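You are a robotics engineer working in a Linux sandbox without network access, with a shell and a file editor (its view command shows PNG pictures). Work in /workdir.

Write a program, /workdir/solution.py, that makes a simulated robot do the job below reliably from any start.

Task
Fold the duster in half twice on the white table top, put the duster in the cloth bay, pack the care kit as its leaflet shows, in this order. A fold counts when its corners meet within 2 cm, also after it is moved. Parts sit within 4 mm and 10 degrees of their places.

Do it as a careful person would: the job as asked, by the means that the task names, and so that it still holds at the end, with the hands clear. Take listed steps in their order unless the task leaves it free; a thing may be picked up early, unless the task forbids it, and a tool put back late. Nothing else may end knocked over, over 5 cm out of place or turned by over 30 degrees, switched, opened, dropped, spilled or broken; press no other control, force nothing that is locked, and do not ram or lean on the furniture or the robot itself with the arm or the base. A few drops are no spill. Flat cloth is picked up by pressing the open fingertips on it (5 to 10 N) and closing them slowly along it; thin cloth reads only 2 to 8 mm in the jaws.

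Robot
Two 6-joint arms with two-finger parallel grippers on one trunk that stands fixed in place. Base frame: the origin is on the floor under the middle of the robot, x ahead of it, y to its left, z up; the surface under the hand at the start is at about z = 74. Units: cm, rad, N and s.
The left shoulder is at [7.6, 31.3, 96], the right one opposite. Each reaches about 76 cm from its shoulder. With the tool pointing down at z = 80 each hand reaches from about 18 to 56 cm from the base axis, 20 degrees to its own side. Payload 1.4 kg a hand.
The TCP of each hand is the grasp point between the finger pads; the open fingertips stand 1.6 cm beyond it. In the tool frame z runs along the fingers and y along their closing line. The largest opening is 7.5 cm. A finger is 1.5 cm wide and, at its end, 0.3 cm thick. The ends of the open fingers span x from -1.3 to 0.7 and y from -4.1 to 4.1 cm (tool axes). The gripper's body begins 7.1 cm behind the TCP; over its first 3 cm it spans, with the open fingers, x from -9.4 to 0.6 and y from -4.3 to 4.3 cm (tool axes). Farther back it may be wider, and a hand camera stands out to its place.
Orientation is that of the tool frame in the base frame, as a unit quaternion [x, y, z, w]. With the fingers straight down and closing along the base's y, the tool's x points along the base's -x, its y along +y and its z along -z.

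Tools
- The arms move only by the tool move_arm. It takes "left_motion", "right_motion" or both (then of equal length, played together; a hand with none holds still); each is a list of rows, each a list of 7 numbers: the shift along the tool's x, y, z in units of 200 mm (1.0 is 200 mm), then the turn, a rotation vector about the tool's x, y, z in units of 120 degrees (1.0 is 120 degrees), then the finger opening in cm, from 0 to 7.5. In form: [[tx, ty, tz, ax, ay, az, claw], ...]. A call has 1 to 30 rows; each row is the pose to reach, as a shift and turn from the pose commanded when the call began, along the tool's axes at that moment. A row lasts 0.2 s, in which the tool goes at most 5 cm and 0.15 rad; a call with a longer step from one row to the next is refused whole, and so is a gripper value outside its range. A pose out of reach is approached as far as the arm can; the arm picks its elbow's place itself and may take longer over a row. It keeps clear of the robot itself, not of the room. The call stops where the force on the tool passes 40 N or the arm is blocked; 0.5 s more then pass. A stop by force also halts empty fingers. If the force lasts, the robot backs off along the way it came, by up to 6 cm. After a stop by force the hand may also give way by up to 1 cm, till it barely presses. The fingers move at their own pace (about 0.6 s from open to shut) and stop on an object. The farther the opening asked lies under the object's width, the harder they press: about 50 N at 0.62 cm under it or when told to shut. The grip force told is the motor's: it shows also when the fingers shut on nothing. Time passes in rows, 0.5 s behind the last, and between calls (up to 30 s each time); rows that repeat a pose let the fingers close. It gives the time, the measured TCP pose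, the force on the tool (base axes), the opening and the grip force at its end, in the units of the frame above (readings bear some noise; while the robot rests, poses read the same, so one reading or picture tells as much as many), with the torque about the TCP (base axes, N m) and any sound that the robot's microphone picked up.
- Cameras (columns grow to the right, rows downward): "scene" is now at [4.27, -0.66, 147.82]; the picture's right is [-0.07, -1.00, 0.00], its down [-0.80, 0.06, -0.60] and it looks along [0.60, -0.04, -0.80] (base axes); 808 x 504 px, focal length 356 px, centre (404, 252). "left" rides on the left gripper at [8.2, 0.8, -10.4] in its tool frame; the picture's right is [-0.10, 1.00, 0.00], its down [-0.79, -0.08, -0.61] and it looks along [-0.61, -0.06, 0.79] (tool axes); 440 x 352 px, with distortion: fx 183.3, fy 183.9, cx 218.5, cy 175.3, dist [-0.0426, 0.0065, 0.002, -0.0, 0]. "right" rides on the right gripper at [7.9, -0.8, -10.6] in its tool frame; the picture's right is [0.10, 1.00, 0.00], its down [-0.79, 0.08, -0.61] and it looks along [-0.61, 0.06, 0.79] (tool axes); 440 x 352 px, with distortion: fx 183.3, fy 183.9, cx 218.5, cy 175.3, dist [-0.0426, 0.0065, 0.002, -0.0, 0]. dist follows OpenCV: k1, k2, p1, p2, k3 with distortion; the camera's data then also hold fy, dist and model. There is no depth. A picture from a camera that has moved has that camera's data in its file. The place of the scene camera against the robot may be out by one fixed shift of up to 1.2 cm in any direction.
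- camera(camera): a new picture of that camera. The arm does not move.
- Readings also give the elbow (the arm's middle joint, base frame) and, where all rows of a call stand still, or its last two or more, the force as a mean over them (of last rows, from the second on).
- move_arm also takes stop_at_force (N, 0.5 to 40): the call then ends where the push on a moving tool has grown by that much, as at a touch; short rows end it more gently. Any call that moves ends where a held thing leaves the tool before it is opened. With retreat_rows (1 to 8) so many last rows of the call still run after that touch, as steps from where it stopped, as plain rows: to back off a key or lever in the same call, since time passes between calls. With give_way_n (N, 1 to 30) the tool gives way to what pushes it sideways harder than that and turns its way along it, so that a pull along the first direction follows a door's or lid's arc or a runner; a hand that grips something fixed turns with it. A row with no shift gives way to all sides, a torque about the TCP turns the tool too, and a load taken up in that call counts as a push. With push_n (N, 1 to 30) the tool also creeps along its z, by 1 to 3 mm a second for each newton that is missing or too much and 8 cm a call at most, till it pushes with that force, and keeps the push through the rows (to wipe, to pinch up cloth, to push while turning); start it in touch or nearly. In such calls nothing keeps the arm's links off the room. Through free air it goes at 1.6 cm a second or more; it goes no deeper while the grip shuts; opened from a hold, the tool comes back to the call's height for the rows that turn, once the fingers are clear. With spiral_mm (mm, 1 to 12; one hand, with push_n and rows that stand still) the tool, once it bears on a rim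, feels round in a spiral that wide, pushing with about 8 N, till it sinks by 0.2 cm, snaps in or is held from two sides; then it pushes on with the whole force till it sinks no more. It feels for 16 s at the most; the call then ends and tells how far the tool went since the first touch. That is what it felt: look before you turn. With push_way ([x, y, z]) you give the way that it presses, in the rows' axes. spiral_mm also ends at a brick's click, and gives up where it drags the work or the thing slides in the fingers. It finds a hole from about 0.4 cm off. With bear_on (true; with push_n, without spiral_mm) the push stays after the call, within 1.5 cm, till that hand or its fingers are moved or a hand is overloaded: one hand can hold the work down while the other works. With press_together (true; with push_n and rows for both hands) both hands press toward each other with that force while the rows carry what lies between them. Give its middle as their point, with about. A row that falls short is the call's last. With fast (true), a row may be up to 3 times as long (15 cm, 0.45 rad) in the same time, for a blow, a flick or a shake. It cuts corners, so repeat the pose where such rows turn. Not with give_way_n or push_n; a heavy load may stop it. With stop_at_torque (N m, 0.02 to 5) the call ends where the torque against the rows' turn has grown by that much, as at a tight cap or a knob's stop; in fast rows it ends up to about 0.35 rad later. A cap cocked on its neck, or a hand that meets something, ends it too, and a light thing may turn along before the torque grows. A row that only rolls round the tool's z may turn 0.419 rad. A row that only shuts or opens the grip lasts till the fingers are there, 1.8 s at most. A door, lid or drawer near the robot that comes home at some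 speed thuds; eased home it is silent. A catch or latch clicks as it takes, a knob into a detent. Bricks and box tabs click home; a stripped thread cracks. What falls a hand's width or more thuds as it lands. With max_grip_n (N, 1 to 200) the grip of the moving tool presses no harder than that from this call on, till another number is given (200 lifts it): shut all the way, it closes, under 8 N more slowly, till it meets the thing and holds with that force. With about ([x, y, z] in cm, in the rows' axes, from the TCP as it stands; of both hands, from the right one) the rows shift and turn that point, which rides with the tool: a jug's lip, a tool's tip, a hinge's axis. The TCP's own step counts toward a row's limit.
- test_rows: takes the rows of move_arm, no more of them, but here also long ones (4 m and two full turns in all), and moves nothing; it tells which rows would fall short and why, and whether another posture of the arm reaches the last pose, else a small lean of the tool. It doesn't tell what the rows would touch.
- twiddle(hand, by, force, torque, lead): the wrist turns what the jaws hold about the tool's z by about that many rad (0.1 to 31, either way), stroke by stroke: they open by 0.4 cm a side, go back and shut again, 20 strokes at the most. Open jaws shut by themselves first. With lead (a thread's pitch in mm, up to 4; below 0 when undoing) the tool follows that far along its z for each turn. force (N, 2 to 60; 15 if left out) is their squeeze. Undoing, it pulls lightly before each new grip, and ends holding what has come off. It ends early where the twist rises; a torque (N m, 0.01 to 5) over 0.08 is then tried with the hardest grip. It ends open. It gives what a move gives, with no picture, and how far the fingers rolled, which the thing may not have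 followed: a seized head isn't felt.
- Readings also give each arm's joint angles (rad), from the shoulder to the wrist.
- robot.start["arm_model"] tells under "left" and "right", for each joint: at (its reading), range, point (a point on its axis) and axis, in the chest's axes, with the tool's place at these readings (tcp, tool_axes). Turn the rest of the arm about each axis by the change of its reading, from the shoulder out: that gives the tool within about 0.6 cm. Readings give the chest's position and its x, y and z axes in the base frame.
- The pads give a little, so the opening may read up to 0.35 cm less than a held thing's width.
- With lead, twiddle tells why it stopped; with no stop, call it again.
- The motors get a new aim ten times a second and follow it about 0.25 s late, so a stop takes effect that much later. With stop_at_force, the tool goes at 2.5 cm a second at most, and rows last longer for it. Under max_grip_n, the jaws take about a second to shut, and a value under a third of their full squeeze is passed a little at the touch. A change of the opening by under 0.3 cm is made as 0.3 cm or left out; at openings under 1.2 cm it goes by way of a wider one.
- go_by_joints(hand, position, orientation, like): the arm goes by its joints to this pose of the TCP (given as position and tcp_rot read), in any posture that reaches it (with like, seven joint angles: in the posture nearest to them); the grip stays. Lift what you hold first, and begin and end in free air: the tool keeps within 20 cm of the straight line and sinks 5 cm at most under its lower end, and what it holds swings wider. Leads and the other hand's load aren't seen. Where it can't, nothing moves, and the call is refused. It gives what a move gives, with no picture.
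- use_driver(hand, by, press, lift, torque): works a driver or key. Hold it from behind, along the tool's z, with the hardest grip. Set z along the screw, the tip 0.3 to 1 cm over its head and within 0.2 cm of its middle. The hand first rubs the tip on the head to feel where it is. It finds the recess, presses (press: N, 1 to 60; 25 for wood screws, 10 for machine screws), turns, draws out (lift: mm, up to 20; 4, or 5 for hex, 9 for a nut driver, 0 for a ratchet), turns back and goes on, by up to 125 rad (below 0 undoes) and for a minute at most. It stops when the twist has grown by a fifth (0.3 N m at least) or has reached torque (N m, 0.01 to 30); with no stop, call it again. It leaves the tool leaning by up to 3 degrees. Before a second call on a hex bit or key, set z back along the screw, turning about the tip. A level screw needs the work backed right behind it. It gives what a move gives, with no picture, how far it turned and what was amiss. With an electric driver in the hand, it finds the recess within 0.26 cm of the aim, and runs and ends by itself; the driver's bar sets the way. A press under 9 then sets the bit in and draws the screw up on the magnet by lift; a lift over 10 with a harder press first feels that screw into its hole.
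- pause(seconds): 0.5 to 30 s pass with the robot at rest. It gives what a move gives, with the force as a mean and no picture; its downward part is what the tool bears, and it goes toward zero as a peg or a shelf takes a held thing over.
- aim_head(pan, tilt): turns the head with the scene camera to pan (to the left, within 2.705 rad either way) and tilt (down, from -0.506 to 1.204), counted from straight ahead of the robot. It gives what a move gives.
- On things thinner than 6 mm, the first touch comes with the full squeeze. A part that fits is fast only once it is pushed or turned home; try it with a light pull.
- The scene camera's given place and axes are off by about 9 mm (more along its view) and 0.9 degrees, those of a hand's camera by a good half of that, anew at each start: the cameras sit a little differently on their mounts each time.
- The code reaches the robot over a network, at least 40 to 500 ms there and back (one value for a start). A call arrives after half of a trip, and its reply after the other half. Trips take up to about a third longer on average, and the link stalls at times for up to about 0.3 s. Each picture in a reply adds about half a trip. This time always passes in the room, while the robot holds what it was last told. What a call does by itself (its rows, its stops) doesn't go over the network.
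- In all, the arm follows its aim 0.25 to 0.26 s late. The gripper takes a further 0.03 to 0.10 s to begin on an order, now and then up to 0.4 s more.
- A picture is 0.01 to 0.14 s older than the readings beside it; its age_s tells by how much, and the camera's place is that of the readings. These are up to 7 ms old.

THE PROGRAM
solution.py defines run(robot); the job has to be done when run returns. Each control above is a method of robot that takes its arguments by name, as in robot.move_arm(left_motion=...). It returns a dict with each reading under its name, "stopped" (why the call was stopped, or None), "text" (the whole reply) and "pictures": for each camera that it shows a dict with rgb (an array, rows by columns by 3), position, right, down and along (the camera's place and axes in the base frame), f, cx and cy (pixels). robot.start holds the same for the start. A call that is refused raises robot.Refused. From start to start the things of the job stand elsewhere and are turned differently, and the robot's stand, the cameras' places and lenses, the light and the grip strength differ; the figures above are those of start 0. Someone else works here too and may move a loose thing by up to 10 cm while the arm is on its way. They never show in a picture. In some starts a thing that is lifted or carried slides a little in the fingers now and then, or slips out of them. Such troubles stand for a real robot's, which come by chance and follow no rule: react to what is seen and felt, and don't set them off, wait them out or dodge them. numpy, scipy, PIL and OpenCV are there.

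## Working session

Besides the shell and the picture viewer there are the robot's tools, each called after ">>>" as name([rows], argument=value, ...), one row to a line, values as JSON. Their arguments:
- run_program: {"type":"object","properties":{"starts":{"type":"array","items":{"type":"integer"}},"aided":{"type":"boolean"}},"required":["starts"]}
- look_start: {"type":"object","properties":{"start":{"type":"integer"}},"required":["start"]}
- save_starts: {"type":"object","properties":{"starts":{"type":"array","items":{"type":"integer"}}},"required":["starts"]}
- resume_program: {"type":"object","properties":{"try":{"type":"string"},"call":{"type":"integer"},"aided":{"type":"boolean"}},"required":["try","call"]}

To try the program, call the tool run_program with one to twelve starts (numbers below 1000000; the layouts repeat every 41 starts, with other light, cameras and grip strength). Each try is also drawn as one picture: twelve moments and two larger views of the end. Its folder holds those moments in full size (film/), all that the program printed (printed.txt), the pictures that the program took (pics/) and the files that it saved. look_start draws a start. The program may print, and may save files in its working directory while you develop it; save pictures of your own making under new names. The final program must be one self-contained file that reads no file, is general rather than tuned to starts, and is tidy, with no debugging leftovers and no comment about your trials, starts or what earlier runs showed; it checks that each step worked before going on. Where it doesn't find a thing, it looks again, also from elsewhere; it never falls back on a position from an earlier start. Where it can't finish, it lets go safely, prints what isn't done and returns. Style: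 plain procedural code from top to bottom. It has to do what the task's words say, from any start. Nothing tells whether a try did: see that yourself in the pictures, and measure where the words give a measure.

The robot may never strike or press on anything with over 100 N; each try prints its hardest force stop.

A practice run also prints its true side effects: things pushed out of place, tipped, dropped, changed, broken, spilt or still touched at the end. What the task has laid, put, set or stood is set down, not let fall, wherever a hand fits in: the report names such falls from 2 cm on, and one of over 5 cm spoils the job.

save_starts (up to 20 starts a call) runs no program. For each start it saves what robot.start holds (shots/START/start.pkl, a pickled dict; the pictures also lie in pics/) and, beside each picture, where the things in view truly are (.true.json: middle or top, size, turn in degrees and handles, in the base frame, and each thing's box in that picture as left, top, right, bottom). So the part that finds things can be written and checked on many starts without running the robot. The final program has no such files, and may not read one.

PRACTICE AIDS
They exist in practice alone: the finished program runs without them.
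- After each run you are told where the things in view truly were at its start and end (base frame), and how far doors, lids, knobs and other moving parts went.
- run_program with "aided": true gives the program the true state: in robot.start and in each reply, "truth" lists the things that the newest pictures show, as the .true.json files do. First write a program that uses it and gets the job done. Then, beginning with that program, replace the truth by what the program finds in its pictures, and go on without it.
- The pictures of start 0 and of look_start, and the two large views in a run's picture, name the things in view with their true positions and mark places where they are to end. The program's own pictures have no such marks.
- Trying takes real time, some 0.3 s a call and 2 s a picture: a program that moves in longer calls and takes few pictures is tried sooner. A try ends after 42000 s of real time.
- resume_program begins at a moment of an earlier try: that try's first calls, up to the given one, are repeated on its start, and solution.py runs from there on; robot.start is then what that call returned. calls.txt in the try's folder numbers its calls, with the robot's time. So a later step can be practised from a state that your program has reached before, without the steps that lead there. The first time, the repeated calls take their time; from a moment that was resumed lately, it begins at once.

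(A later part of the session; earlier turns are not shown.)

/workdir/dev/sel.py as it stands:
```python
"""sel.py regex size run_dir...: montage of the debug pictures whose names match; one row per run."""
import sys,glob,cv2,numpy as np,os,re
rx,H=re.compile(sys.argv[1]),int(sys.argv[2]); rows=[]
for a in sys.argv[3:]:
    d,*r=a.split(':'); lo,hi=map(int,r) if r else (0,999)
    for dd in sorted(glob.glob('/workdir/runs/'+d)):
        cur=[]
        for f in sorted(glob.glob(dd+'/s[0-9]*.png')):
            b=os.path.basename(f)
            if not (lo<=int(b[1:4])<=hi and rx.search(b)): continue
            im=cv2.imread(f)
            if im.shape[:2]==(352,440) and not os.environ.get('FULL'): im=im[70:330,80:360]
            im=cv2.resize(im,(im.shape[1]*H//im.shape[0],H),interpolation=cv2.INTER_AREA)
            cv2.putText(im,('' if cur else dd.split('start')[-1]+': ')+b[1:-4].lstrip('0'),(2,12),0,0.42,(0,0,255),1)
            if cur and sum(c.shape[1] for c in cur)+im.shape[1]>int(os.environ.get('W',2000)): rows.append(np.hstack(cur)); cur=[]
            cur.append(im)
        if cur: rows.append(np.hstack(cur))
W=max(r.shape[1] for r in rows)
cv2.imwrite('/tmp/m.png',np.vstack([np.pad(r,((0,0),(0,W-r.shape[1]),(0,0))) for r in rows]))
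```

>>> run_program(starts=[1,2,3,4,5,6,8,9,14,15,18,19], aided=true)

```text
start 1: the program ran to its end; ended at 895 s after 433 calls; force stops 0; side effects: none; picture: runs/124_start1/film.png
truly, at the start (base frame, cm): duster middle [46.8, -9.9, 76.3], its own corners [[42.0, -10.0, 74.1], [47.0, -18.9, 74.1], [41.4, -12.8, 78.1], [45.3, 1.7, 74.1]], 20% lying open; white table top top [56.0, -7.0, 74.0], turned -90.0 degrees; cloth bay top [49.5, -39.5, 74.4], turned -90.0 degrees; worktop oil bottle middle [41.2, 33.7, 79.6], turned 100.0 degrees; green beeswax tin middle [39.8, 13.2, 76.3], turned 169.0 degrees; touch up pot middle [34.1, 33.1, 76.9], turned 22.0 degrees; cork block middle [67.2, 37.2, 77.7], turned -61.0 degrees; brown filler stick middle [35.2, 22.5, 77.0], turned 163.0 degrees; white filler stick middle [25.9, 11.2, 77.0], turned 16.0 degrees; black filler stick middle [52.5, 30.4, 77.0], turned 38.0 degrees; yellow filler stick middle [59.9, 8.6, 77.0], turned -160.0 degrees; care kit caddy middle [43.1, -39.5, 75.7], turned -90.0 degrees
truly, at the end (base frame, cm): duster middle [50.3, -2.0, 74.7], its own corners [[52.4, -20.7, 75.8], [47.1, 2.1, 74.1], [51.3, 12.5, 74.1], [40.6, -8.1, 74.1]], 52% lying open; white table top top [56.0, -7.0, 74.0], turned -90.0 degrees; worktop oil bottle middle [41.2, 33.7, 79.6], turned 100.0 degrees; green beeswax tin middle [43.9, 44.1, 76.3], turned -157.0 degrees; touch up pot middle [34.1, 33.1, 76.9], turned 22.0 degrees; yellow filler stick middle [36.8, 26.0, 77.0], turned 172.0 degrees; care kit leaflet middle [77.6, -28.9, 87.3], turned -93.0 degrees; care kit caddy middle [43.1, -39.5, 75.7], turned -90.0 degrees

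start 2: the program ran to its end; ended at 851 s after 440 calls; force stops 0; side effects: none; picture: runs/124_start2/film.png
truly, at the start (base frame, cm): duster middle [44.5, -6.2, 76.3], its own corners [[39.2, -7.3, 74.1], [45.0, -16.7, 75.5], [38.6, -6.6, 78.0], [44.6, 5.8, 74.6]], 22% lying open; white table top top [61.0, -7.0, 74.0], turned -90.0 degrees; cloth bay top [54.5, -39.5, 74.4], turned -90.0 degrees; worktop oil bottle middle [54.6, 32.1, 79.6], turned -110.0 degrees; green beeswax tin middle [65.1, 9.5, 76.3], turned -67.0 degrees; touch up pot middle [45.0, 12.3, 76.9], turned 78.0 degrees; cork block middle [34.2, 31.3, 77.7], turned -7.0 degrees; brown filler stick middle [34.9, 21.3, 77.0], turned -69.0 degrees; white filler stick middle [70.2, 33.0, 77.0], turned -44.0 degrees; black filler stick middle [35.5, 37.4, 77.0], turned -117.0 degrees; yellow filler stick middle [71.4, 21.4, 77.0], turned -151.0 degrees; care kit caddy middle [48.1, -39.5, 75.7], turned -90.0 degrees; folded shorts middle [46.0, 73.8, 76.4], turned -89.0 degrees; folded shorts middle [45.4, 72.9, 74.8], turned -91.0 degrees
truly, at the end (base frame, cm): duster middle [45.8, -3.0, 74.2], its own corners [[31.7, -17.5, 74.1], [34.1, 9.7, 74.1], [56.6, 11.0, 77.4], [56.2, -15.0, 74.8]], 85% lying open; white table top top [61.0, -7.0, 74.0], turned -90.0 degrees; worktop oil bottle middle [54.6, 32.1, 79.6], turned -110.0 degrees; cork block middle [34.2, 31.3, 77.7], turned -7.0 degrees; yellow filler stick middle [71.4, 21.4, 77.0], turned -151.0 degrees; care kit leaflet middle [80.2, -30.7, 87.3], turned -99.0 degrees; care kit caddy middle [48.1, -39.5, 75.7], turned -90.0 degrees

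start 3: the program ran to its end; ended at 872 s after 491 calls; force stops 0; side effects: none; picture: runs/124_start3/film.png
truly, at the start (base frame, cm): duster middle [41.4, -12.6, 76.3], its own corners [[35.3, -12.5, 74.1], [38.0, -22.5, 74.1], [36.0, -12.8, 78.3], [43.4, -1.0, 74.1]], 23% lying open; white table top top [51.0, -12.0, 74.0], turned -90.0 degrees; cloth bay top [44.5, -44.5, 74.4], turned -90.0 degrees; worktop oil bottle middle [43.5, 22.1, 79.6], turned 58.0 degrees; green beeswax tin middle [58.4, 14.6, 76.3], turned -46.0 degrees; touch up pot middle [21.3, 33.6, 76.9], turned 46.0 degrees; cork block middle [27.5, 25.6, 77.7], turned -114.0 degrees; brown filler stick middle [71.5, 26.5, 77.0], turned 82.0 degrees; white filler stick middle [46.7, 13.8, 77.0], turned -99.0 degrees; black filler stick middle [62.8, 26.2, 77.0], turned 148.0 degrees; yellow filler stick middle [29.0, 3.0, 77.0], turned -102.0 degrees; folded shorts middle [36.0, 68.8, 76.4], turned -89.0 degrees; folded shorts middle [35.4, 67.9, 74.8], turned -91.0 degrees; care kit caddy middle [38.1, -44.5, 75.7], turned -90.0 degrees
truly, at the end (base frame, cm): duster middle [43.3, 6.3, 74.5], its own corners [[35.8, 11.5, 74.1], [30.0, 13.0, 74.1], [36.6, -11.2, 74.5], [61.0, 2.6, 74.8]], 70% lying open; white table top top [51.0, -12.0, 74.0], turned -90.0 degrees; cloth bay top [44.5, -44.5, 74.4], turned -90.0 degrees; worktop oil bottle middle [32.6, 36.3, 79.6], turned 82.0 degrees; green beeswax tin middle [47.8, 28.2, 76.3], turned -32.0 degrees; touch up pot middle [21.3, 33.6, 76.9], turned 46.0 degrees; cork block middle [27.5, 25.6, 77.7], turned -114.0 degrees; brown filler stick middle [71.5, 26.5, 77.0], turned 82.0 degrees; white filler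 stick middle [38.6, 28.3, 77.0], turned -93.0 degrees; black filler stick middle [62.8, 26.2, 77.0], turned 148.0 degrees; yellow filler stick middle [42.5, 36.4, 77.0], turned -80.0 degrees

start 4: the program ran to its end; ended at 936 s after 497 calls; force stops 0; side effects: none; picture: runs/124_start4/film.png
truly, at the start (base frame, cm): duster middle [40.5, -19.1, 76.1], its own corners [[37.0, -22.6, 74.1], [45.7, -28.6, 74.9], [37.5, -24.2, 78.6], [35.1, -7.2, 74.1]], 21% lying open; white table top top [51.0, -17.0, 74.0], turned -90.0 degrees; cloth bay top [44.5, -49.5, 74.4], turned -90.0 degrees; worktop oil bottle middle [32.6, -2.7, 79.6], turned 57.0 degrees; green beeswax tin middle [22.9, -3.2, 76.3], turned 127.0 degrees; touch up pot middle [28.3, 30.3, 76.9], turned 30.0 degrees; cork block middle [47.9, 3.0, 77.7], turned -7.0 degrees; brown filler stick middle [61.2, 21.8, 77.0], turned 145.0 degrees; white filler stick middle [22.6, 9.9, 77.0], turned 152.0 degrees; black filler stick middle [50.2, 10.1, 77.0], turned 86.0 degrees; yellow filler stick middle [38.6, 20.3, 77.0], turned -48.0 degrees; folded shorts middle [36.0, 63.8, 76.4], turned -89.0 degrees; folded shorts middle [35.4, 62.9, 74.8], turned -91.0 degrees; care kit caddy middle [38.1, -49.5, 75.7], turned -90.0 degrees; level middle [56.5, 70.0, 75.8], turned -84.0 degrees
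truly, at the end (base frame, cm): duster middle [43.7, -2.3, 74.2], its own corners [[53.2, -15.7, 77.3], [53.6, 10.1, 74.2], [30.6, 11.9, 75.2], [30.3, -16.4, 75.7]], 87% lying open; white table top top [51.0, -17.0, 74.0], turned -90.0 degrees; green beeswax tin middle [45.0, 27.1, 76.3], turned 168.0 degrees; touch up pot middle [28.3, 30.3, 76.9], turned 30.0 degrees; brown filler stick middle [60.4, 24.9, 77.0], turned 174.0 degrees; black filler stick middle [54.5, 31.3, 77.0], turned 92.0 degrees; yellow filler stick middle [36.8, 25.1, 77.0], turned -10.0 degrees; care kit leaflet middle [67.3, -46.7, 87.3], turned -90.0 degrees; care kit caddy middle [38.1, -49.5, 75.7], turned -90.0 degrees

start 5: the program ran to its end; ended at 914 s after 458 calls; force stops 0; side effects: none; picture: runs/124_start5/film.png
truly, at the start (base frame, cm): duster middle [45.0, -14.4, 76.0], its own corners [[39.8, -17.1, 74.1], [48.6, -24.8, 74.1], [41.0, -18.5, 78.3], [42.2, -1.1, 74.1]], 21% lying open; white table top top [56.0, -12.0, 74.0], turned -90.0 degrees; cloth bay top [49.5, -44.5, 74.4], turned -90.0 degrees; worktop oil bottle middle [34.1, 28.6, 79.6], turned 174.0 degrees; green beeswax tin middle [67.2, 16.9, 76.3], turned 47.0 degrees; touch up pot middle [44.4, 13.7, 76.9], turned -108.0 degrees; cork block middle [65.6, 33.7, 77.7], turned 153.0 degrees; brown filler stick middle [40.1, 34.7, 77.0], turned 42.0 degrees; white filler stick middle [31.9, 22.8, 77.0], turned -10.0 degrees; black filler stick middle [41.8, 21.8, 77.0], turned 137.0 degrees; yellow filler stick middle [38.3, 16.8, 77.0], turned 135.0 degrees; folded shorts middle [41.0, 68.8, 76.4], turned -89.0 degrees; folded shorts middle [40.4, 67.9, 74.8], turned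 -91.0 degrees; care kit caddy middle [43.1, -44.5, 75.7], turned -90.0 degrees
truly, at the end (base frame, cm): duster middle [42.2, -2.9, 74.1], its own corners [[27.7, -17.8, 74.1], [28.3, 10.0, 74.1], [56.6, 12.0, 74.1], [57.2, -16.8, 74.5]], 98% lying open; white table top top [56.0, -12.0, 74.0], turned -90.0 degrees; worktop oil bottle middle [34.1, 28.6, 79.6], turned 174.0 degrees; green beeswax tin middle [67.2, 16.9, 76.3], turned 47.0 degrees; black filler stick middle [43.7, 26.0, 77.0], turned 175.0 degrees; care kit leaflet middle [77.2, -34.1, 87.3], turned -85.0 degrees; care kit caddy middle [43.1, -44.5, 75.7], turned -90.0 degrees

start 6: the program ran to its end; ended at 914 s after 497 calls; force stops 0; side effects: none; picture: runs/124_start6/film.png
truly, at the start (base frame, cm): duster middle [36.2, -2.5, 76.1], its own corners [[32.0, -5.7, 74.1], [41.3, -10.2, 74.1], [33.0, -6.4, 75.9], [27.2, 6.9, 74.1]], 21% lying open; white table top top [51.0, -2.0, 74.0], turned -90.0 degrees; cloth bay top [44.5, -34.5, 74.4], turned -90.0 degrees; worktop oil bottle middle [48.4, 45.8, 79.6], turned 71.0 degrees; green beeswax tin middle [41.7, 27.5, 76.3], turned -25.0 degrees; touch up pot middle [54.2, 21.0, 76.9], turned -137.0 degrees; cork block middle [34.0, 44.9, 77.7], turned 142.0 degrees; brown filler stick middle [37.4, 35.9, 77.0], turned 140.0 degrees; white filler stick middle [55.0, 37.2, 77.0], turned -130.0 degrees; black filler stick middle [25.4, 14.3, 77.0], turned 154.0 degrees; yellow filler stick middle [33.2, 14.3, 77.0], turned 72.0 degrees; care kit caddy middle [38.1, -34.5, 75.7], turned -90.0 degrees
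truly, at the end (base frame, cm): duster middle [52.9, -4.5, 75.3], its own corners [[47.4, -6.7, 74.1], [50.4, 12.4, 74.1], [42.8, -6.4, 74.1], [47.6, -6.3, 77.3]], 32% lying open; white table top top [51.0, -2.0, 74.0], turned -90.0 degrees; worktop oil bottle middle [48.4, 45.8, 79.6], turned 71.0 degrees; green beeswax tin middle [46.6, 30.5, 76.3], turned -20.0 degrees; touch up pot middle [40.5, 50.3, 76.9], turned -101.0 degrees; cork block middle [34.0, 44.9, 77.7], turned 142.0 degrees; yellow filler stick middle [30.9, 28.7, 77.0], turned 88.0 degrees; care kit leaflet middle [71.5, -31.3, 87.3], turned -85.0 degrees; care kit caddy middle [38.1, -34.5, 75.7], turned -90.0 degrees

start 8: the program ran to its end; ended at 911 s after 474 calls; force stops 0; side effects: none; picture: runs/124_start8/film.png
truly, at the start (base frame, cm): duster middle [49.2, -6.9, 76.0], its own corners [[43.6, -7.7, 74.1], [49.0, -16.7, 74.1], [43.5, -7.3, 77.0], [49.8, 6.1, 76.7]], 24% lying open; white table top top [61.0, -12.0, 74.0], turned -90.0 degrees; cloth bay top [54.5, -44.5, 74.4], turned -90.0 degrees; worktop oil bottle middle [38.6, 16.2, 79.6], turned -123.0 degrees; green beeswax tin middle [58.3, 25.1, 76.3], turned 49.0 degrees; touch up pot middle [33.4, 23.2, 76.9], turned -145.0 degrees; cork block middle [40.4, 6.5, 77.7], turned -30.0 degrees; brown filler stick middle [63.8, 35.4, 77.0], turned 155.0 degrees; white filler stick middle [55.9, 15.3, 77.0], turned -65.0 degrees; black filler stick middle [48.6, 5.5, 77.0], turned 94.0 degrees; yellow filler stick middle [29.7, 16.7, 77.0], turned -40.0 degrees; care kit caddy middle [48.1, -44.5, 75.7], turned -90.0 degrees; folded shorts middle [46.0, 68.8, 76.4], turned -89.0 degrees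; folded shorts middle [45.4, 67.9, 74.8], turned -91.0 degrees
truly, at the end (base frame, cm): duster middle [45.9, -1.7, 74.1], its own corners [[31.2, -15.7, 74.4], [55.6, -14.8, 74.1], [56.0, 12.5, 74.7], [35.0, 11.7, 74.1]], 87% lying open; white table top top [61.0, -12.0, 74.0], turned -90.0 degrees; green beeswax tin middle [58.2, 26.9, 76.3], turned 51.0 degrees; touch up pot middle [34.7, 27.1, 76.9], turned -124.0 degrees; cork block middle [46.4, 27.0, 77.7], turned -5.0 degrees; care kit caddy middle [48.1, -44.5, 75.7], turned -90.0 degrees; care kit leaflet middle [81.6, -46.5, 87.3], turned -82.0 degrees

start 9: the program ran to its end; ended at 997 s after 522 calls; force stops 0; side effects: none; picture: runs/124_start9/film.png
truly, at the start (base frame, cm): duster middle [46.4, -18.3, 76.2], its own corners [[41.6, -18.1, 74.1], [44.7, -27.9, 74.1], [39.1, -16.8, 77.1], [54.7, -7.0, 74.1]], 21% lying open; white table top top [51.0, -17.0, 74.0], turned -90.0 degrees; cloth bay top [44.5, -49.5, 74.4], turned -90.0 degrees; worktop oil bottle middle [61.0, 15.2, 79.6], turned 125.0 degrees; green beeswax tin middle [61.8, 27.5, 76.3], turned -39.0 degrees; touch up pot middle [48.6, 19.8, 76.9], turned 40.0 degrees; cork block middle [43.2, 5.3, 77.7], turned 29.0 degrees; brown filler stick middle [38.8, 16.2, 77.0], turned -14.0 degrees; white filler stick middle [54.3, 7.5, 77.0], turned 112.0 degrees; black filler stick middle [33.5, 22.1, 77.0], turned -97.0 degrees; yellow filler stick middle [37.0, -0.3, 77.0], turned 32.0 degrees; folded shorts middle [36.0, 63.8, 76.4], turned -89.0 degrees; folded shorts middle [35.4, 62.9, 74.8], turned -91.0 degrees; care kit caddy middle [38.1, -49.5, 75.7], turned -90.0 degrees; level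 middle [56.5, 70.0, 75.8], turned -84.0 degrees
truly, at the end (base frame, cm): duster middle [43.7, -5.4, 74.3], its own corners [[29.7, -19.9, 74.1], [54.7, -16.4, 75.9], [49.9, 8.0, 75.4], [30.7, 9.1, 74.8]], 85% lying open; white table top top [51.0, -17.0, 74.0], turned -90.0 degrees; green beeswax tin middle [61.8, 27.5, 76.3], turned -39.0 degrees; touch up pot middle [48.5, 25.1, 76.9], turned 103.0 degrees; white filler stick middle [28.5, 33.2, 77.0], turned -128.0 degrees; black filler stick middle [28.8, 27.2, 77.0], turned -96.0 degrees; yellow filler stick middle [36.7, 25.2, 77.0], turned 82.0 degrees; care kit leaflet middle [71.8, -51.1, 87.3], turned -92.0 degrees; care kit caddy middle [38.1, -49.5, 75.7], turned -90.0 degrees

start 14: the program ran to its end; ended at 857 s after 466 calls; force stops 0; side effects: none; picture: runs/124_start14/film.png
truly, at the start (base frame, cm): duster middle [35.6, 2.2, 76.0], its own corners [[30.9, 1.5, 74.1], [37.1, -7.0, 74.1], [29.6, -0.6, 76.0], [33.2, 14.6, 74.1]], 22% lying open; white table top top [51.0, -2.0, 74.0], turned -90.0 degrees; cloth bay top [44.5, -34.5, 74.4], turned -90.0 degrees; worktop oil bottle middle [31.4, 37.7, 79.6], turned 133.0 degrees; green beeswax tin middle [48.7, 27.4, 76.3], turned -168.0 degrees; touch up pot middle [45.0, 39.6, 76.9], turned 2.0 degrees; cork block middle [34.3, 27.7, 77.7], turned 118.0 degrees; brown filler stick middle [22.6, 14.2, 77.0], turned 57.0 degrees; white filler stick middle [23.5, 41.7, 77.0], turned 75.0 degrees; black filler stick middle [34.0, 18.7, 77.0], turned 141.0 degrees; yellow filler stick middle [56.1, 31.6, 77.0], turned -2.0 degrees; care kit caddy middle [38.1, -34.5, 75.7], turned -90.0 degrees
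truly, at the end (base frame, cm): duster middle [49.1, -3.9, 74.9], its own corners [[55.2, -10.4, 77.5], [41.6, -9.3, 74.4], [33.2, 0.7, 74.8], [52.0, 12.7, 74.1]], 47% lying open; white table top top [51.0, -2.0, 74.0], turned -90.0 degrees; cloth bay top [44.5, -34.5, 74.4], turned -90.0 degrees; green beeswax tin middle [53.8, 44.8, 76.3], turned -147.0 degrees; touch up pot middle [45.0, 39.6, 76.9], turned 2.0 degrees; cork block middle [42.3, 49.0, 77.7], turned 118.0 degrees; brown filler stick middle [32.4, 47.2, 77.0], turned 122.0 degrees; black filler stick middle [38.5, 30.8, 77.0], turned -178.0 degrees; yellow filler stick middle [56.1, 31.6, 77.0], turned -2.0 degrees; care kit leaflet middle [71.8, -32.3, 87.3], turned -86.0 degrees; care kit caddy middle [38.1, -34.5, 75.7], turned -90.0 degrees

start 15: the program ran to its end; ended at 911 s after 501 calls; force stops 0; side effects: none; picture: runs/124_start15/film.png
truly, at the start (base frame, cm): duster middle [47.3, -9.1, 75.8], its own corners [[42.2, -9.1, 74.1], [44.8, -19.0, 74.1], [42.1, -11.7, 78.5], [49.1, 3.6, 74.1]], 21% lying open; white table top top [56.0, -7.0, 74.0], turned -90.0 degrees; cloth bay top [49.5, -39.5, 74.4], turned -90.0 degrees; worktop oil bottle middle [67.1, 21.2, 79.6], turned -138.0 degrees; green beeswax tin middle [48.8, 21.9, 76.3], turned -124.0 degrees; touch up pot middle [45.2, 47.0, 76.9], turned 136.0 degrees; cork block middle [39.2, 6.2, 77.7], turned -95.0 degrees; brown filler stick middle [39.3, 14.7, 77.0], turned 131.0 degrees; white filler stick middle [31.4, 37.5, 77.0], turned 21.0 degrees; black filler stick middle [26.8, 33.3, 77.0], turned -44.0 degrees; yellow filler stick middle [24.6, 20.0, 77.0], turned 170.0 degrees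; care kit caddy middle [43.1, -39.5, 75.7], turned -90.0 degrees
truly, at the end (base frame, cm): duster middle [50.7, 2.8, 74.6], its own corners [[53.3, -15.7, 74.1], [52.5, 11.9, 74.2], [36.7, 16.9, 74.2], [54.6, 8.3, 74.7]], 40% lying open; white table top top [56.0, -7.0, 74.0], turned -90.0 degrees; worktop oil bottle middle [37.3, 32.9, 79.6], turned -124.0 degrees; green beeswax tin middle [47.4, 27.2, 76.3], turned -117.0 degrees; touch up pot middle [45.2, 47.0, 76.9], turned 136.0 degrees; brown filler stick middle [29.6, 45.0, 77.0], turned -149.0 degrees; black filler stick middle [26.8, 33.3, 77.0], turned -44.0 degrees; yellow filler stick middle [37.4, 43.1, 77.0], turned -157.0 degrees; care kit caddy middle [43.1, -39.5, 75.7], turned -90.0 degrees; care kit leaflet middle [76.8, -43.7, 87.3], turned -94.0 degrees

start 18: the program ran to its end; ended at 828 s after 405 calls; force stops 0; side effects: none; picture: runs/124_start18/film.png
truly, at the start (base frame, cm): duster middle [52.9, -1.7, 75.9], its own corners [[47.8, -1.3, 74.1], [49.8, -13.3, 74.1], [47.7, -2.7, 77.8], [57.2, 10.9, 74.1]], 24% lying open; white table top top [66.0, -2.0, 74.0], turned -90.0 degrees; cloth bay top [59.5, -34.5, 74.4], turned -90.0 degrees; worktop oil bottle middle [62.3, 35.2, 79.6], turned -18.0 degrees; green beeswax tin middle [54.7, 47.6, 76.3], turned 117.0 degrees; touch up pot middle [51.6, 31.0, 76.9], turned 11.0 degrees; cork block middle [47.0, 11.4, 77.7], turned 31.0 degrees; brown filler stick middle [35.4, 23.2, 77.0], turned 173.0 degrees; white filler stick middle [41.9, 48.9, 77.0], turned 143.0 degrees; black filler stick middle [41.9, 19.4, 77.0], turned -96.0 degrees; yellow filler stick middle [56.0, 25.9, 77.0],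 turned 152.0 degrees; care kit caddy middle [53.1, -34.5, 75.7], turned -90.0 degrees
truly, at the end (base frame, cm): duster middle [49.8, 9.4, 74.9], its own corners [[44.8, 17.5, 74.1], [60.6, 11.6, 77.1], [46.8, -9.9, 74.1], [36.4, 10.8, 74.1]], 59% lying open; white table top top [66.0, -2.0, 74.0], turned -90.0 degrees; cloth bay top [59.5, -34.5, 74.4], turned -90.0 degrees; worktop oil bottle middle [62.3, 35.2, 79.6], turned -18.0 degrees; touch up pot middle [51.6, 31.0, 76.9], turned 11.0 degrees; cork block middle [47.8, 42.3, 77.7], turned 106.0 degrees; brown filler stick middle [41.8, 38.2, 77.0], turned -167.0 degrees; white filler stick middle [41.9, 48.9, 77.0], turned 143.0 degrees; black filler stick middle [39.7, 30.0, 77.0], turned -90.0 degrees; yellow filler stick middle [56.0, 25.9, 77.0], turned 152.0 degrees

start 19: the program ran to its end; ended at 895 s after 551 calls; force stops 0; side effects: none; picture: runs/124_start19/film.png
truly, at the start (base frame, cm): duster middle [38.8, -13.2, 76.4], its own corners [[33.3, -15.1, 74.1], [42.2, -20.6, 74.1], [32.4, -17.3, 76.2], [33.2, -2.7, 74.1]], 21% lying open; white table top top [51.0, -12.0, 74.0], turned -90.0 degrees; cloth bay top [44.5, -44.5, 74.4], turned -90.0 degrees; worktop oil bottle middle [29.2, 7.9, 79.6], turned 62.0 degrees; green beeswax tin middle [35.1, 36.2, 76.3], turned -107.0 degrees; touch up pot middle [64.1, 17.1, 76.9], turned 35.0 degrees; cork block middle [43.6, 33.5, 77.7], turned 102.0 degrees; brown filler stick middle [60.0, 7.6, 77.0], turned -118.0 degrees; white filler stick middle [46.5, 17.9, 77.0], turned 102.0 degrees; black filler stick middle [39.0, 10.3, 77.0], turned -2.0 degrees; yellow filler stick middle [20.8, 27.5, 77.0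], turned -172.0 degrees; care kit caddy middle [38.1, -44.5, 75.7], turned -90.0 degrees; folded shorts middle [36.0, 68.8, 76.4], turned -89.0 degrees; folded shorts middle [35.4, 67.9, 74.8], turned -91.0 degrees
truly, at the end (base frame, cm): duster middle [46.9, -0.4, 74.8], its own corners [[33.4, -3.2, 74.4], [51.3, 9.1, 76.7], [36.9, 3.1, 75.0], [49.8, -19.5, 74.2]], 43% lying open; white table top top [51.0, -12.0, 74.0], turned -90.0 degrees; cloth bay top [44.5, -44.5, 74.4], turned -90.0 degrees; worktop oil bottle middle [52.6, 38.6, 79.6], turned 117.0 degrees; green beeswax tin middle [35.1, 36.2, 76.3], turned -107.0 degrees; touch up pot middle [29.4, 41.2, 76.9], turned 129.0 degrees; cork block middle [43.6, 33.5, 77.7], turned 102.0 degrees; brown filler stick middle [51.2, 26.1, 77.0], turned -96.0 degrees; white filler stick middle [37.1, 26.0, 77.0], turned 82.0 degrees; black filler stick middle [29.0, 28.3, 77.0], turned -4.0 degrees; yellow filler stick middle [20.8, 27.5, 77.0], turned -172.0 degrees; care kit leaflet middle [69.7, -39.2, 87.3], turned -93.0 degrees; care kit caddy middle [38.1, -44.5, 75.7], turned -90.0 degrees
```

```bash
cd /workdir/dev; r=$(ls ../runs | tail -1 | cut -c1-3); python3 s2.py "$r*"; for d in ../runs/$r*; do echo == $d; grep -E " (HALF|GOT|ARC|DOWN|RELEASED|SWEEP|SWEPT|PKTOP|BAY|is_square|is_strip)|  trail" $d/log.txt | cut -c8- | tr -d '[],' | cut -c1-140; tail -3 $d/printed.txt; done
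```

```text
1: 11=20 T 14=30 T 17=42 U body! 20=42 N slip! 22=28 T 25=26 T 28=54 U 31=81 E slip! 35=73 T 38=34 T
14: 9=22 T 12=31 N 14=61 E 18=96 E 22=88 E f FOLDED (-1.4 0.1 2.6) (-0.2 -0.2 1.1) 34=52 REL 6.7 41=27 51=26 BAY(6.0) 54=26 T slip! 57=28 T 60=25 T slip! 63=31 T
15: 12=21 T 15=33 T slip! 18=49 U 21=68 N 23=81 E f f f 33=96 E 37=98 E f f f 47=99 E slip! f f f FOLDED (-2.4 -1.2 1.0) (0.6 0.7 1.1) 63=52 lost 64=52 lost 65=52 lost 66=52 lost 67=52 rej(1.4 2.8 29.2) U slip! 70=31 T 73=50 N slip!
18: 8=24 T 11=32 T slip! 14=24 T 17=31 T slip! 20=35 T 23=53 U 26=76 U 29=82 U 32=62 E 36=95 E 40=73 N 42=63 U arm!
19: 14=21 T slip! 17=55 U 20=88 U 23=61 E 27=83 E f FOLDED (-0.1 -0.7 1.5) (0.0 -0.1 0.0) 39=51 body! lost 43=52 lost 44=52 lost 45=52 lost 47=52 rej(0.2 1.7 29.4) E 51=36 N 53=46 T 56=33 T 59=26 T 62=38 N
2: 9=22 T 12=43 T slip! 15=28 T 18=50 U 21=64 U 24=72 U 27=75 E f f f 37=83 E 41=86 U 44=77 E 48=98 E 52=98 E 56=97 E slip!
3: 10=23 T 13=32 T 16=35 N 18=42 U 21=49 N 23=71 E 27=87 E f f f 37=86 E f FOLDED (-1.2 -0.6 2.0) (-0.3 -0.0 0.9) 49=51 body! REL 14.0 58=26 68=25 BAY(11.4) 71=25 T 74=50 U
4: 15=21 T 18=44 U 21=79 E slip! f f f 31=65 N slip! 33=70 E 37=81 N 39=66 U body! 42=49 U arm! 45=59 N slip! 47=63 U arm! 50=75 E
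5: 10=21 T slip! 13=42 U 16=55 N 18=60 T 21=37 U 24=67 E 28=89 E f f f 38=88 E slip! 42=98 E f f f 52=88 E slip! 56=98 E f f f
6: 11=21 T 14=45 U slip! 17=53 U 20=55 U 23=57 U 26=83 U body! 29=71 N slip! 31=49 T 34=45 N 36=33 T body! lost 39=42 T
8: 17=25 T 20=50 U 23=76 E slip! 27=66 N 29=65 E 33=86 E 37=88 E f f f 47=90 E 51=88 E slip! 55=89 E 59=88 E 63=86 E
9: 17=21 T 20=23 T 23=44 U 26=37 U 29=38 U slip! 32=51 N slip! 34=50 U 37=56 N 39=46 U 42=67 E 46=83 E 50=88 E 54=87 E slip! 58=89 N
== ../runs/124_start1
== ../runs/124_start14
is_strip 14.813692092895508 29.503253936767578 0.9616548275282057
HALF (-1.4 0.1 2.6) (-0.2 -0.2 1.1)
GOT 13.8 14.3 0.1 13.8 13.1 2.4 -14.9 13.1 0.8 -14.7 13.0 0.1 L -13.4 1.3 1.3 0.18 max 28.7
ARC 13.8 14.3 0.1 13.7 13.2 2.4 8.5 13.8 0.8 5.3 13.1 0.4 L 7.1 1.9 4.4 0.18 max 8.6
DOWN 14.0 14.4 0.1 13.9 13.5 2.2 10.3 14.3 1.3 7.7 12.6 0.4 L 13.5 1.6 1.1 0.18 max 6.5
   trail 0.65 tip-end -0.56  2.27
RELEASED 14.1 14.5 0.1 14.0 13.7 2.1 10.4 14.3 1.2 7.7 12.6 0.4 L 14.6 1.0 6.1 4.96 max 6.7
is_square 14.608006477355957 15.570846557617188 0.935541321041108
PKTOP (-0.1 0.8 2.1) (-3.7 0.0 1.2) (-6.5 1.5 0.4) max 6.7
GOT (-0.4 -0.2 1.6) (0.8 -3.8 0.9) (-0.2 -6.8 0.4) max 6.8
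is_square 15.214537620544434 15.345802307128906 0.8871773543265298
BAY (-0.3 -0.1 0.9) (0.1 -3.5 1.0) (-1.5 -5.7 0.9) max 6.0
== ../runs/124_start15
is_strip 15.285998344421387 30.298189163208008 0.933836529569802
HALF (-2.4 -1.1 1.0) (0.6 0.7 1.1)
is_strip 15.319548606872559 30.32805633544922 0.9304747241492948
HALF (-2.4 -1.1 1.0) (0.6 0.7 1.1)
is_strip 15.319929122924805 30.326845169067383 0.9308925628958377
HALF (-2.4 -1.1 1.0) (0.6 0.7 1.1)
is_strip 15.319462776184082 30.327970504760742 0.9306048485694319
HALF (-2.4 -1.1 1.0) (0.6 0.7 1.1)
== ../runs/124_start18
== ../runs/124_start19
is_strip 15.069388389587402 30.129581451416016 0.9466788242537931
HALF (-0.1 -0.7 1.5) (0.0 -0.1 0.0)
is_strip 15.123205184936523 30.022212982177734 0.9519666171058249
HALF (-0.1 -0.7 1.5) (-0.0 -0.2 0.0)
is_strip 15.146199226379395 29.919139862060547 0.9530787065978642
HALF (-0.1 -0.7 1.5) (-0.0 -0.2 0.0)
is_strip 15.068634033203125 29.958450317382812 0.9563090122874508
HALF (-0.1 -0.7 1.5) (-0.0 -0.2 0.0)
== ../runs/124_start2
== ../runs/124_start3
is_strip 14.874998092651367 29.749996185302734 0.9647570406362959
HALF (-1.2 -0.6 2.0) (-0.3 0.0 0.9)
GOT 13.5 13.6 0.3 12.8 12.4 2.2 -15.7 11.7 1.3 -15.2 14.3 0.9 L -12.9 1.6 1.3 0.18 max 29.3
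ARC 13.5 13.7 0.3 12.8 12.4 2.1 8.8 8.1 1.2 -4.8 2.9 2.2 L 7.2 2.5 5.4 0.18 max 21.3
DOWN 13.9 13.9 0.2 13.2 12.5 2.2 12.3 7.3 0.3 5.9 2.3 2.0 L 12.8 1.7 1.9 0.18 max 14.2
   trail 0.45 tip-end -0.72  2.24
RELEASED 13.9 13.9 0.2 13.2 12.5 2.2 12.3 7.6 0.3 6.1 2.3 1.5 L 13.9 1.5 6.9 5.03 max 14.0
SWEEP 13.9 13.9 0.2 13.2 12.5 2.2 12.3 7.6 0.3 6.1 2.3 1.5 L 8.6 8.5 2.6 7.51 max 14.0
SWEPT 13.9 13.9 0.2 13.2 12.5 2.2 12.3 7.6 0.3 6.1 2.3 1.5 L 15.4 8.8 5.4 7.51 max 14.0
is_square 14.820935249328613 15.028549194335938 0.9331139948355176
PKTOP (-0.7 1.4 2.2) (-1.7 6.3 0.3) (-8.0 11.4 1.5) max 14.0
GOT (-1.4 -0.7 2.2) (-5.9 -1.5 0.4) (-11.5 -7.5 1.3) max 13.7
is_square 12.25 15.748542785644531 0.9046824438515305
BAY (-1.2 -0.3 2.5) (-4.4 0.1 0.7) (-10.9 -3.4 1.2) max 11.4
== ../runs/124_start4
== ../runs/124_start5
== ../runs/124_start6
== ../runs/124_start8
== ../runs/124_start9
```

```bash
cd /workdir/dev; python3 s2.py '082*' | cut -c1-420; diff e_cloth_v9.py e_cloth.py | grep -v "^---" | cut -c1-210 | head -230
```

```text
1: 8=20 T 11=48 U 14=72 U slip! 17=77 E slip! 21=99 E f FOLDED (-0.2 -0.0 1.0) (-0.1 -0.1 0.1) ?! IRON (0.0 -0.4 1.3) (0.3 0.1 0.1)  35=52 36=52 STRIP(0.4 1.4) slip! SCOOP(0.3 0.33) REL 4.1 IRON (-0.0 0.2 0.1) (0.0 -0.2 0.3) (-1.8 1.1 0.2) max 2.2  52=26 PACKET(2.2) 58=27 BAY(2.0) 61=27 T 64=50 U body! 67=60 U
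12: 15=23 T 18=37 T slip! 21=43 U ?! 24=89 E 28=82 N 30=82 U 33=72 E 37=65 N 39=85 E 43=86 E f f f
13: 10=22 T slip! 13=55 U 16=57 E 20=87 E f f f 30=89 N slip! 32=86 E f f f 42=96 E slip! 46=99 E f FOLDED (-5.4 0.7 2.7) (-4.9 1.8 0.3) IRON (-6.2 8.4 1.6) (-0.7 10.0 0.1)  60=37 rej(10.0 10.5 37.2) unf lost 63=37 T slip! 66=35 N slip! 68=50 U 71=72 T
14: 6=22 T 9=45 U 12=42 U slip! 15=56 N 17=73 E 21=89 E f FOLDED (-0.4 0.1 1.2) (-0.3 -0.0 0.9) ?! IRON (0.6 -0.5 0.5) (-0.3 -0.4 0.7)  35=51 36=47 rej(0.6 0.7 25.1) U 39=84 E 43=78 U lost 48=69 N 50=38 T
15: 12=21 T slip! 15=45 U 18=60 E f f FOLDED (1.0 -0.6 0.1) (-0.7 0.3 0.4) IRON (1.9 -0.3 0.0) (-0.9 -0.9 0.0)  34=49 35=50 STRIP(1.4 1.8) SCOOP(0.15 0.25) REL 10.5 IRON (-0.1 -3.6 0.1) (-9.5 -4.4 0.3) (-0.6 -4.0 1.8) max 10.5  51=27 rej(1.8 3.6 10.5) T slip! 54=36 U 57=31 T slip! 60=48 N 62=39 T 65=39 U
16: 14=21 T 17=48 U slip! 20=71 E 24=92 E 29=97 E f FOLDED (-1.1 -1.6 0.8) (-1.5 -3.5 0.0) IRON (-3.3 6.3 1.2) (10.7 11.5 1.0)  43=57 rej(7.2 15.7 35.6) E slip! 47=27 T 50=33 T 53=49 U 56=43 N 58=85 E 62=85 E
17: 8=21 T 11=33 U 14=62 U 17=75 U 20=63 E lost 24=63 E 28=83 E f f f 38=96 E 42=98 E f f f 52=98 U 55=66 E slip! f f f 65=88 U
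2: 9=22 T 12=42 U 15=61 E 19=98 E f f f 29=87 E 33=99 E f f f 43=88 E f f f FOLDED (-0.6 -1.0 1.8) (0.6 -0.3 0.9) IRON (-0.8 -0.5 1.9) (2.2 0.8 0.6)  61=51 62=51 STRIP(2.1 2.5) SCOOP(0.21 0.22) lost 69=49 STRIP(2.6 3.2) SCOOP(0.27 0.28) REL 5.0 IRON (-0.7 2.3 0.4) (-1.0 0.5 0.2) (-2.7 1.8 2.2) max 3.8  85=25 PACKET(3.8) 91=26 BAY(4.5) 94=26 T
4: 14=21 T 17=47 U slip! 20=60 E 24=97 E 28=89 E slip! 33=88 E 37=90 E f FOLDED (-0.4 -1.0 0.7) (-0.4 0.1 1.9) IRON (-0.3 -0.5 0.7) (0.9 0.7 0.6)  51=51 52=51 STRIP(0.9 1.4) SCOOP(0.24 0.16) REL 3.1 ?! IRON (-2.1 1.1 0.1) (-0.9 -1.5 1.3) (-2.0 -1.0 0.7) max 3.1  68=25 PACKET(3.1) 74=25 BAY(3.0) 77=25 T
6: 8=21 T slip! 11=48 U 14=66 E 18=94 E f f FOLDED (0.0 -0.1 0.5) (-0.4 0.2 0.6) ?! IRON (0.1 -0.2 0.4) (0.3 0.1 0.5)  34=50 35=48 rej(0.4 0.5 28.4) U slip! 38=41 N 40=43 T 43=48 U body! 46=93 E 50=85 E slip! 54=88 E f f f
7: 10=21 T slip! 13=60 U 16=65 E 20=94 E f FOLDED (-0.4 0.4 0.2) (-0.2 -0.3 0.0) ?! IRON (0.2 -0.3 0.0) (0.0 -0.3 0.0)  34=49 35=50 STRIP(0.4 0.4) SCOOP(0.17 0.23) REL 3.1 IRON (0.5 -0.1 0.6) (-0.9 -1.7 0.8) (1.3 -2.3 0.1) max 2.6  51=27 PACKET(2.6) 57=27 BAY(2.6) 60=27 T 63=56 U 66=51 U arm! 69=70 U 72=83 U 75=76 U slip!
9: 14=21 T slip! 17=38 U slip! 20=28 T 23=54 U 26=84 N 28=48 U 31=38 U 34=75 E 38=95 N 40=85 E 44=89 E f f f
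130,133c130,134
< # A scoop has one fingertip on the table this far outside an edge and the other on the cloth this far inside.
< OUTSIDE, DEPTH = 1.2, 4.0
< # The hands face each other over the edge that they hold, this far in from the corners of one layer, or of several.
< INSET, SAFE_INSET = 1.4, 2.1
> # A scoop has one fingertip on the table this far outside an edge, and the other on the cloth this far inside it:
> # deep to take the edge doubled, or shallow to take it flat.
> OUTSIDE, DEEP, SHALLOW = 1.2, 4.0, 2.4
> # The hands face each other over the edge that they hold, this far in from its corners.
> INSET = 2.4
147c148
<     return S["grip"][hand] == 0 and gap(hand) > 0.07
>     return S["grip"][hand] < 0.5 and gap(hand) > max(0.07, S["grip"][hand] + 0.03)
223,225c224,225
< def hold_at(hand, spot, yaws, pitch, corner=None, inward=(0.0, 0.0)):
<     """A plan for a pinch, or None if the hand cannot get there. The hand's camera will aim it by the corner, and the
<     finger on the inward side will keep its place."""
> def hold_at(hand, spot, yaws, pitch, corner=None):
>     """A plan for a pinch, or None if the hand cannot get there. The hand's camera will aim it by the corner."""
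227,228c227
<     return pose and {"pose": pose, "spot": spot, "yaws": np.array(yaws), "pitch": pitch, "corner": corner,
<                      "inward": np.array(inward)}
>     return pose and {"pose": pose, "spot": spot, "yaws": np.array(yaws), "pitch": pitch, "corner": corner}
231,232c230,232
< def corner_hold(hand, corner, way, pitch, inset, top_only):
<     """The plan for scooping up the edge that leaves a corner anticlockwise (way 1) or clockwise; or only its top layer."""
> def corner_hold(hand, corner, way, pitch, inset, inside):
>     """The plan for pinching the edge that leaves a corner anticlockwise (way 1) or clockwise: inset along that edge,
>     and with the fingers' middle this far inside it."""
234,235c234,240
<     spot = corner["tip"] + along * inset + inward * (3.1 if top_only else (DEPTH - OUTSIDE) / 2)
<     return hold_at(hand, spot, angle_of(along) + np.array([0, 0.25, -0.25]), pitch, corner, inward * (not top_only))
>     spot = corner["tip"] + along * inset + inward * inside
>     return hold_at(hand, spot, angle_of(along) + np.array([0, 0.25, -0.25]), pitch, corner)
> 
> 
> def inside_for(top_only):
>     """How far inside an edge the fingers close: both on the cloth they take its top layer, else they scoop it up."""
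>     return 3.1 if top_only else (DEEP - OUTSIDE) / 2
259c264
< def press(frames, force):
> def press(frames, force, **options):
262c267
<     return play(frames, push_n=force, push_way=[float(v) for v in unit(down)])
>     return play(frames, push_n=force, push_way=[float(v) for v in unit(down)], **options)
295,301d299
< def closing(hand, inward, openings):
<     """The hand's poses while its fingers close, the one on the inward side keeping its place."""
<     p, R = S["aim"][hand]
<     inner = R[:, 1] * np.sign(R[:2, 1] @ inward) / 2 * S.get("share", 0)
<     return [(p + inner * (openings[0] - now) - UP * 0.04 * (k + 1), R, float(now)) for k, now in enumerate(openings)]
< 
< 
313,315c311,313
<         openings = [opening] + list(np.arange(opening - 0.4, 0.5, -0.4)) + [0] * 2
<         rows = [closing(hand, holds[hand]["inward"], openings) for hand in poses]
<         if press([dict(zip(poses, frame)) for frame in zip(*rows)], force):
>         openings = [opening, *np.arange(opening - 0.4, 0.5, -0.4), 0.0, 0.0]
>         if press([{hand: (*raised(S["aim"][hand], -0.04 * (k + 1)), now) for hand in poses}
>                   for k, now in enumerate(openings)], force):
317c315,316
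<     S["grip"].update({hand: 0 for hand in poses})
>     S["grip"].update({hand: 0.0 for hand in poses})
>     print("   shut", [(gap(hand), S["last"][hand + "_gripper_force"]) for hand in poses])  # DEV
319c318
<     play(rows_through([{hand: (*raised(S["aim"][hand], 4.0), 0) for hand in poses}] * 2, 2.0))
>     play(rows_through([{hand: (*raised(S["aim"][hand], 4.0), 0.0) for hand in poses}] * 2, 2.0))
321c320
<     for hand in poses: print("   pinch", hand, placed(TIP, poses[hand])[:2], "down", down[hand], "got", got[hand], "gap", gap(hand), near_corner(tip_of(hand)[:2]))  # DEV
>     for hand in poses: print("   pinch", hand, placed(TIP, poses[hand])[:2], "down", down[hand], "got", got[hand], "gap", gap(hand), S["last"][hand + "_gripper_force"], near_corner(tip_of(hand)[:2]))  # DEV
336c335
<     return hold_at(hand, seen["tip"] + R @ (spot - corner["tip"]), hold["yaws"] + turn, hold["pitch"], seen, R @ hold["inward"])
>     return hold_at(hand, seen["tip"] + R @ (spot - corner["tip"]), hold["yaws"] + turn, hold["pitch"], seen)
345c344
< def take_up(holds, opening=DEPTH + OUTSIDE, force=6, layers=1):
> def take_up(holds, opening=DEEP + OUTSIDE, force=6, layers=1):
448c447
< def edge_holds(corners, inset, top_only, way=1):
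> def edge_holds(corners, top_only, way=1):
450,451c449,451
<     pitch = pitch_for(norm(corners["left"]["tip"] - corners["right"]["tip"]) - 2 * inset)
<     return {hand: corner_hold(hand, corner, way * SIDE[hand], pitch, inset, top_only) for hand, corner in corners.items()}
>     pitch = pitch_for(norm(corners["left"]["tip"] - corners["right"]["tip"]) - 2 * INSET)
>     return {hand: corner_hold(hand, corner, way * SIDE[hand], pitch, INSET, inside_for(top_only))
>             for hand, corner in corners.items()}
457c457
<     holds = edge_holds(corners, SAFE_INSET if top_only else INSET, top_only)
>     holds = edge_holds(corners, top_only)
499c499
<     at_corner = corner_hold(near, corner, way, 0.3, SAFE_INSET, openness(outline) < 0.6)
>     at_corner = corner_hold(near, corner, way, 0.3, INSET, inside_for(openness(outline) < 0.6))
593a594,595
> # The same for the hand that rolls one end of the strip over to the other, holding it this far from the crease.
> ROLLING, CREASE_INSET = [(23.4, 4.7, 0), (17.4, 6.2, 0), (11.4, 6.2, 0), (6.4, 4.7, 0.1)], 1.7
627,650d628
< def rub(frames, force):
<     """Sets the fingers down on the duster, runs the frames with them pressed on it, and lifts them."""
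<     S["grip"].update({hand: frames[0][hand][2] for hand in SIDE})
<     approach({hand: raised(frames[0][hand], 4.0) for hand in SIDE})
<     if play(rows_through([{hand: (p + UP * up, R, opening) for hand, (p, R, opening) in frames[0].items()}
<                           for up in (1.5, 0.3, 0.3)], 2.0)):
<         press([{hand: (p - at(give_of(hand, (p, R)), 0) * min(k / 4, 1), R, opening) for hand, (p, R, opening) in frame.items()}
<                for k, frame in enumerate(frames[:1] * 5 + frames + frames[-1:] * 2)], force)
<     for hand in SIDE: st(hand, "rubbed"); print("   off", tip_of(hand) - placed(TIP, frames[-1][hand]))  # DEV
<     travel({hand: [raised(S["aim"][hand], 3.0)] for hand in SIDE}, 2.0)
< 
< 
< def iron(strokes):
<     """Strokes the top layer flat. Each hand goes out over a corner, given as its tip, the way out, and where along
<     that way the stroke begins and ends; a hand that stays pins the duster down."""
<     def touching(hand, tip, outward, first, last, share):
<         spot = tip + outward * (first + share * (last - first))
<         yaw = bearing(hand, tip) + np.clip(wrap(angle_of(-outward) - bearing(hand, tip)), -1.7, 1.7)
<         return (*holding(hand, spot, 0.6, tool(yaw, 0.62)), 1.2)
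< 
<     rub([{hand: touching(hand, *stroke, share) for hand, stroke in strokes.items()} for share in np.linspace(0, 1, 20)], 3)
<     for hand, (tip, outward, first, last) in strokes.items(): last > 0 and ironed(hand, tip, outward)  # DEV
< 
< 
666d643
<             iron({hand: (far[hand]["tip"], heading(angle_of(ahead) + 0.92 * side), -6.5, 4) for hand, side in SIDE.items()})
675c652
<     holds = edge_holds(end_corners(middle + ahead * width / 2, ahead, length), SAFE_INSET, True, -1)
>     holds = edge_holds(end_corners(middle + ahead * width / 2, ahead, length), True, -1)
682,701c659,664
< def turn_strip(outline):
<     """Presses both hands on the duster that is folded once and turns it on the table till it points ahead."""
<     middle, first, _, _ = rectangle_of(outline)
<     goal, frames = S["zone"] + [17, -1], []
<     for share in np.linspace(0, 1, 20):
<         angle, centre = first * (1 - share), middle + share * (goal - middle)
<         frames.append({hand: (*holding(hand, centre - side * 9 * heading(angle), 0.5, rot([-0.3 * side * math.cos(angle), 0, 0])
<                                        @ tool(angle + 0.455 - 0.925 * side)), 0) for hand, side in SIDE.items()})
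<     rub(frames, 4)
< 
< 
< def left_behind(hand, corner):
<     """Whether the hand's camera still shows cloth on the table where this corner lay."""
<     view, outward = look(hand), -heading(angle_of(corner["inward"]) + SIDE[hand] * math.pi / 4)
<     steps = grid((-0.5, 1.0), (1.5, 4.0), 0.5)
<     spots = corner["tip"] + steps @ [outward, left_of(outward) * SIDE[hand]]
<     pixels = project(view, np.column_stack([spots, np.full(len(spots), CLOTH_Z)]))
<     covered = sample(np.float32(cloth_mask(view, True)), pixels, 0).sum() / (sample(view["free"], pixels, 0).sum() + 1)
<     S["far"] = (corner["tip"], outward); sample_view(view, "got" + hand, heading(0)); print("BEHIND", hand, "%.2f" % covered)  # DEV
<     return covered > 0.3
> def rolling(end, along, stations):
>     """The left hand's way that rolls the strip up along its crease to end, through stations: how far short of that
>     end, how high, and how much the fingers trail."""
>     across = -left_of(along)
>     return [holding("left", end - short * along + (CREASE_INSET + 0.2) * across, height,
>                     rot(at(-across * trail, 0)) @ tool(angle_of(across), 0.15), across) for short, height, trail in stations]
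705,706c668,669
<     """Folds the strip into a square: scoops up its near end, draws the strip into reach, and lays that end on the far
<     one by the hands' cameras."""
>     """Folds the strip into a square. The left hand takes its right end at the crease, where both layers hang together,
>     and rolls it over in a low arc, so that the loose corners trail and only fall at the end."""
708,725c671,674
<     holds = edge_holds(end_corners(middle - heading(angle) * length / 2, -heading(angle), width), SAFE_INSET, False)
<     if not all(holds.values()):
<         raise LostHold
<     holds = take_up(holds, layers=2)
<     span, here = norm(between_hands()) + TAUT / 2, (tip_of("left") + tip_of("right"))[:2] / 2
<     carry_cloth(facing(here, heading(angle), span, [(-3.5, 6)]), 2.0)
<     if any([left_behind(hand, hold["corner"]) for hand, hold in holds.items()]):
<         print("SCOOP", gap("left"), gap("right"), "missed", tr())  # DEV
<         carry_cloth({hand: [raised(hold["pose"], up) for up in (2.5, 0.7)] for hand, hold in holds.items()}, 1.5)
<         let_go(*SIDE, wide=5.0)
<         raise LostHold
<     print("SCOOP", gap("left"), gap("right"), norm(between_hands()), tr())  # DEV
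<     end = np.array([max(43.0, S["table"][0] - 18), S["zone"][1]])
<     carry_cloth(facing(here, heading(angle), span, [(-4, 13)]), 2.0)
<     carry_cloth(facing(end, heading(0), span, [(7, 21)] + FOLDING), 1.5)
<     far = far_corners(end, width, CLOTH_Z + 0.2)
<     print("far", far, layers(heading(0)))  # DEV
<     if not all(far.values()):
>     along = heading(angle) * np.sign(math.sin(angle))
>     corner = {"tip": middle - along * length / 2 + left_of(along) * width / 2, "inward": unit(along - left_of(along))}
>     hold = corner_hold("left", corner, 1, 0.15, CREASE_INSET, (SHALLOW - OUTSIDE) / 2)
>     if hold is None:
727,733c676,692
<     ahead = -left_of(unit(far["left"]["tip"] - far["right"]["tip"]))
<     end = far["left"]["tip"] - left_of(ahead) * (width / 2 + 0.4)
<     lay_on(end, ahead, span, 1.3)
<     S["folds"], S["open corner"] = 2, angle_of(ahead) + math.pi / 4
<     samples2(end, ahead, width)  # DEV
<     tip, outward = far["left"]["tip"], heading(S["open corner"])
<     iron({"left": (tip, outward, -6, 4.5), "right": (tip, -outward, 17, 17)})
>     corner = take_up({"left": hold}, SHALLOW + OUTSIDE, layers=2)["left"]["corner"]
>     samples2("got", middle + left_of(along) * width / 2, along)  # DEV
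>     end = corner["tip"] + along * CLOTH
>     carry_cloth({"left": rolling(end, along, ROLLING)}, 1.2)
>     samples2("arc")  # DEV
>     far = corner_in(look("left"), {"tip": end, "inward": unit(-along - left_of(along))}, 3.5, CLOTH_Z + 0.3)
>     end = far["tip"] if far else end
>     things = obstacles(("duster",))
>     trail = next((trail for trail in (0.65, 0.55, 0.45)
>                   if clearance(placed(hand_points(5), rolling(end, along, [(-1, 1, trail)])[0]), things) > 0.5), 0.3)
>     carry_cloth({"left": rolling(end, along, [(2.4, 2.6, 0.3), (0.3, 1.1, trail), (0.3, 1.1, trail)])}, 1.2)
>     samples2("down"); print("   trail", trail, "tip-end", (tip_of("left")[:2] - end) @ np.array([along, -left_of(along)]).T)  # DEV
>     p, R = S["aim"]["left"]
>     play([{"left": (p + at(along * 0.2, 0.25) * opening, R, opening)} for opening in (0.7, 1.4, 2.2, 3.0, 4.0, 5.0, 5.0)])
>     travel({"left": [raised(S["aim"]["left"], 4.0)]}, 2.0)
>     S["folds"], S["open corner"] = 2, angle_of(along) - math.pi / 4
>     samples2("released")  # DEV
752c711
<                    {"tip": middle - diagonal, "inward": inward}, inward)
>                    {"tip": middle - diagonal, "inward": inward})
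805c764
<     S["zone"] = np.array([max(25.0, x - 33), max(y + 1.5, -3.0)])
>     S["zone"] = np.array([max(25.0, x - 33), max(y + 1.5, -2.5)])
811c770
<     return (x < 40 + extra) & (y < 25 + extra)
>     return (x < 40 + extra) & (y < 26 + extra)
```

```bash
cd /workdir/dev; W=1950 python3 sel.py 'Tloop' 200 124_start8 124_start5:20:99 124_start15:20:70 124_start9:40:99 124_start2:25:99
```

```text
(no output)
```

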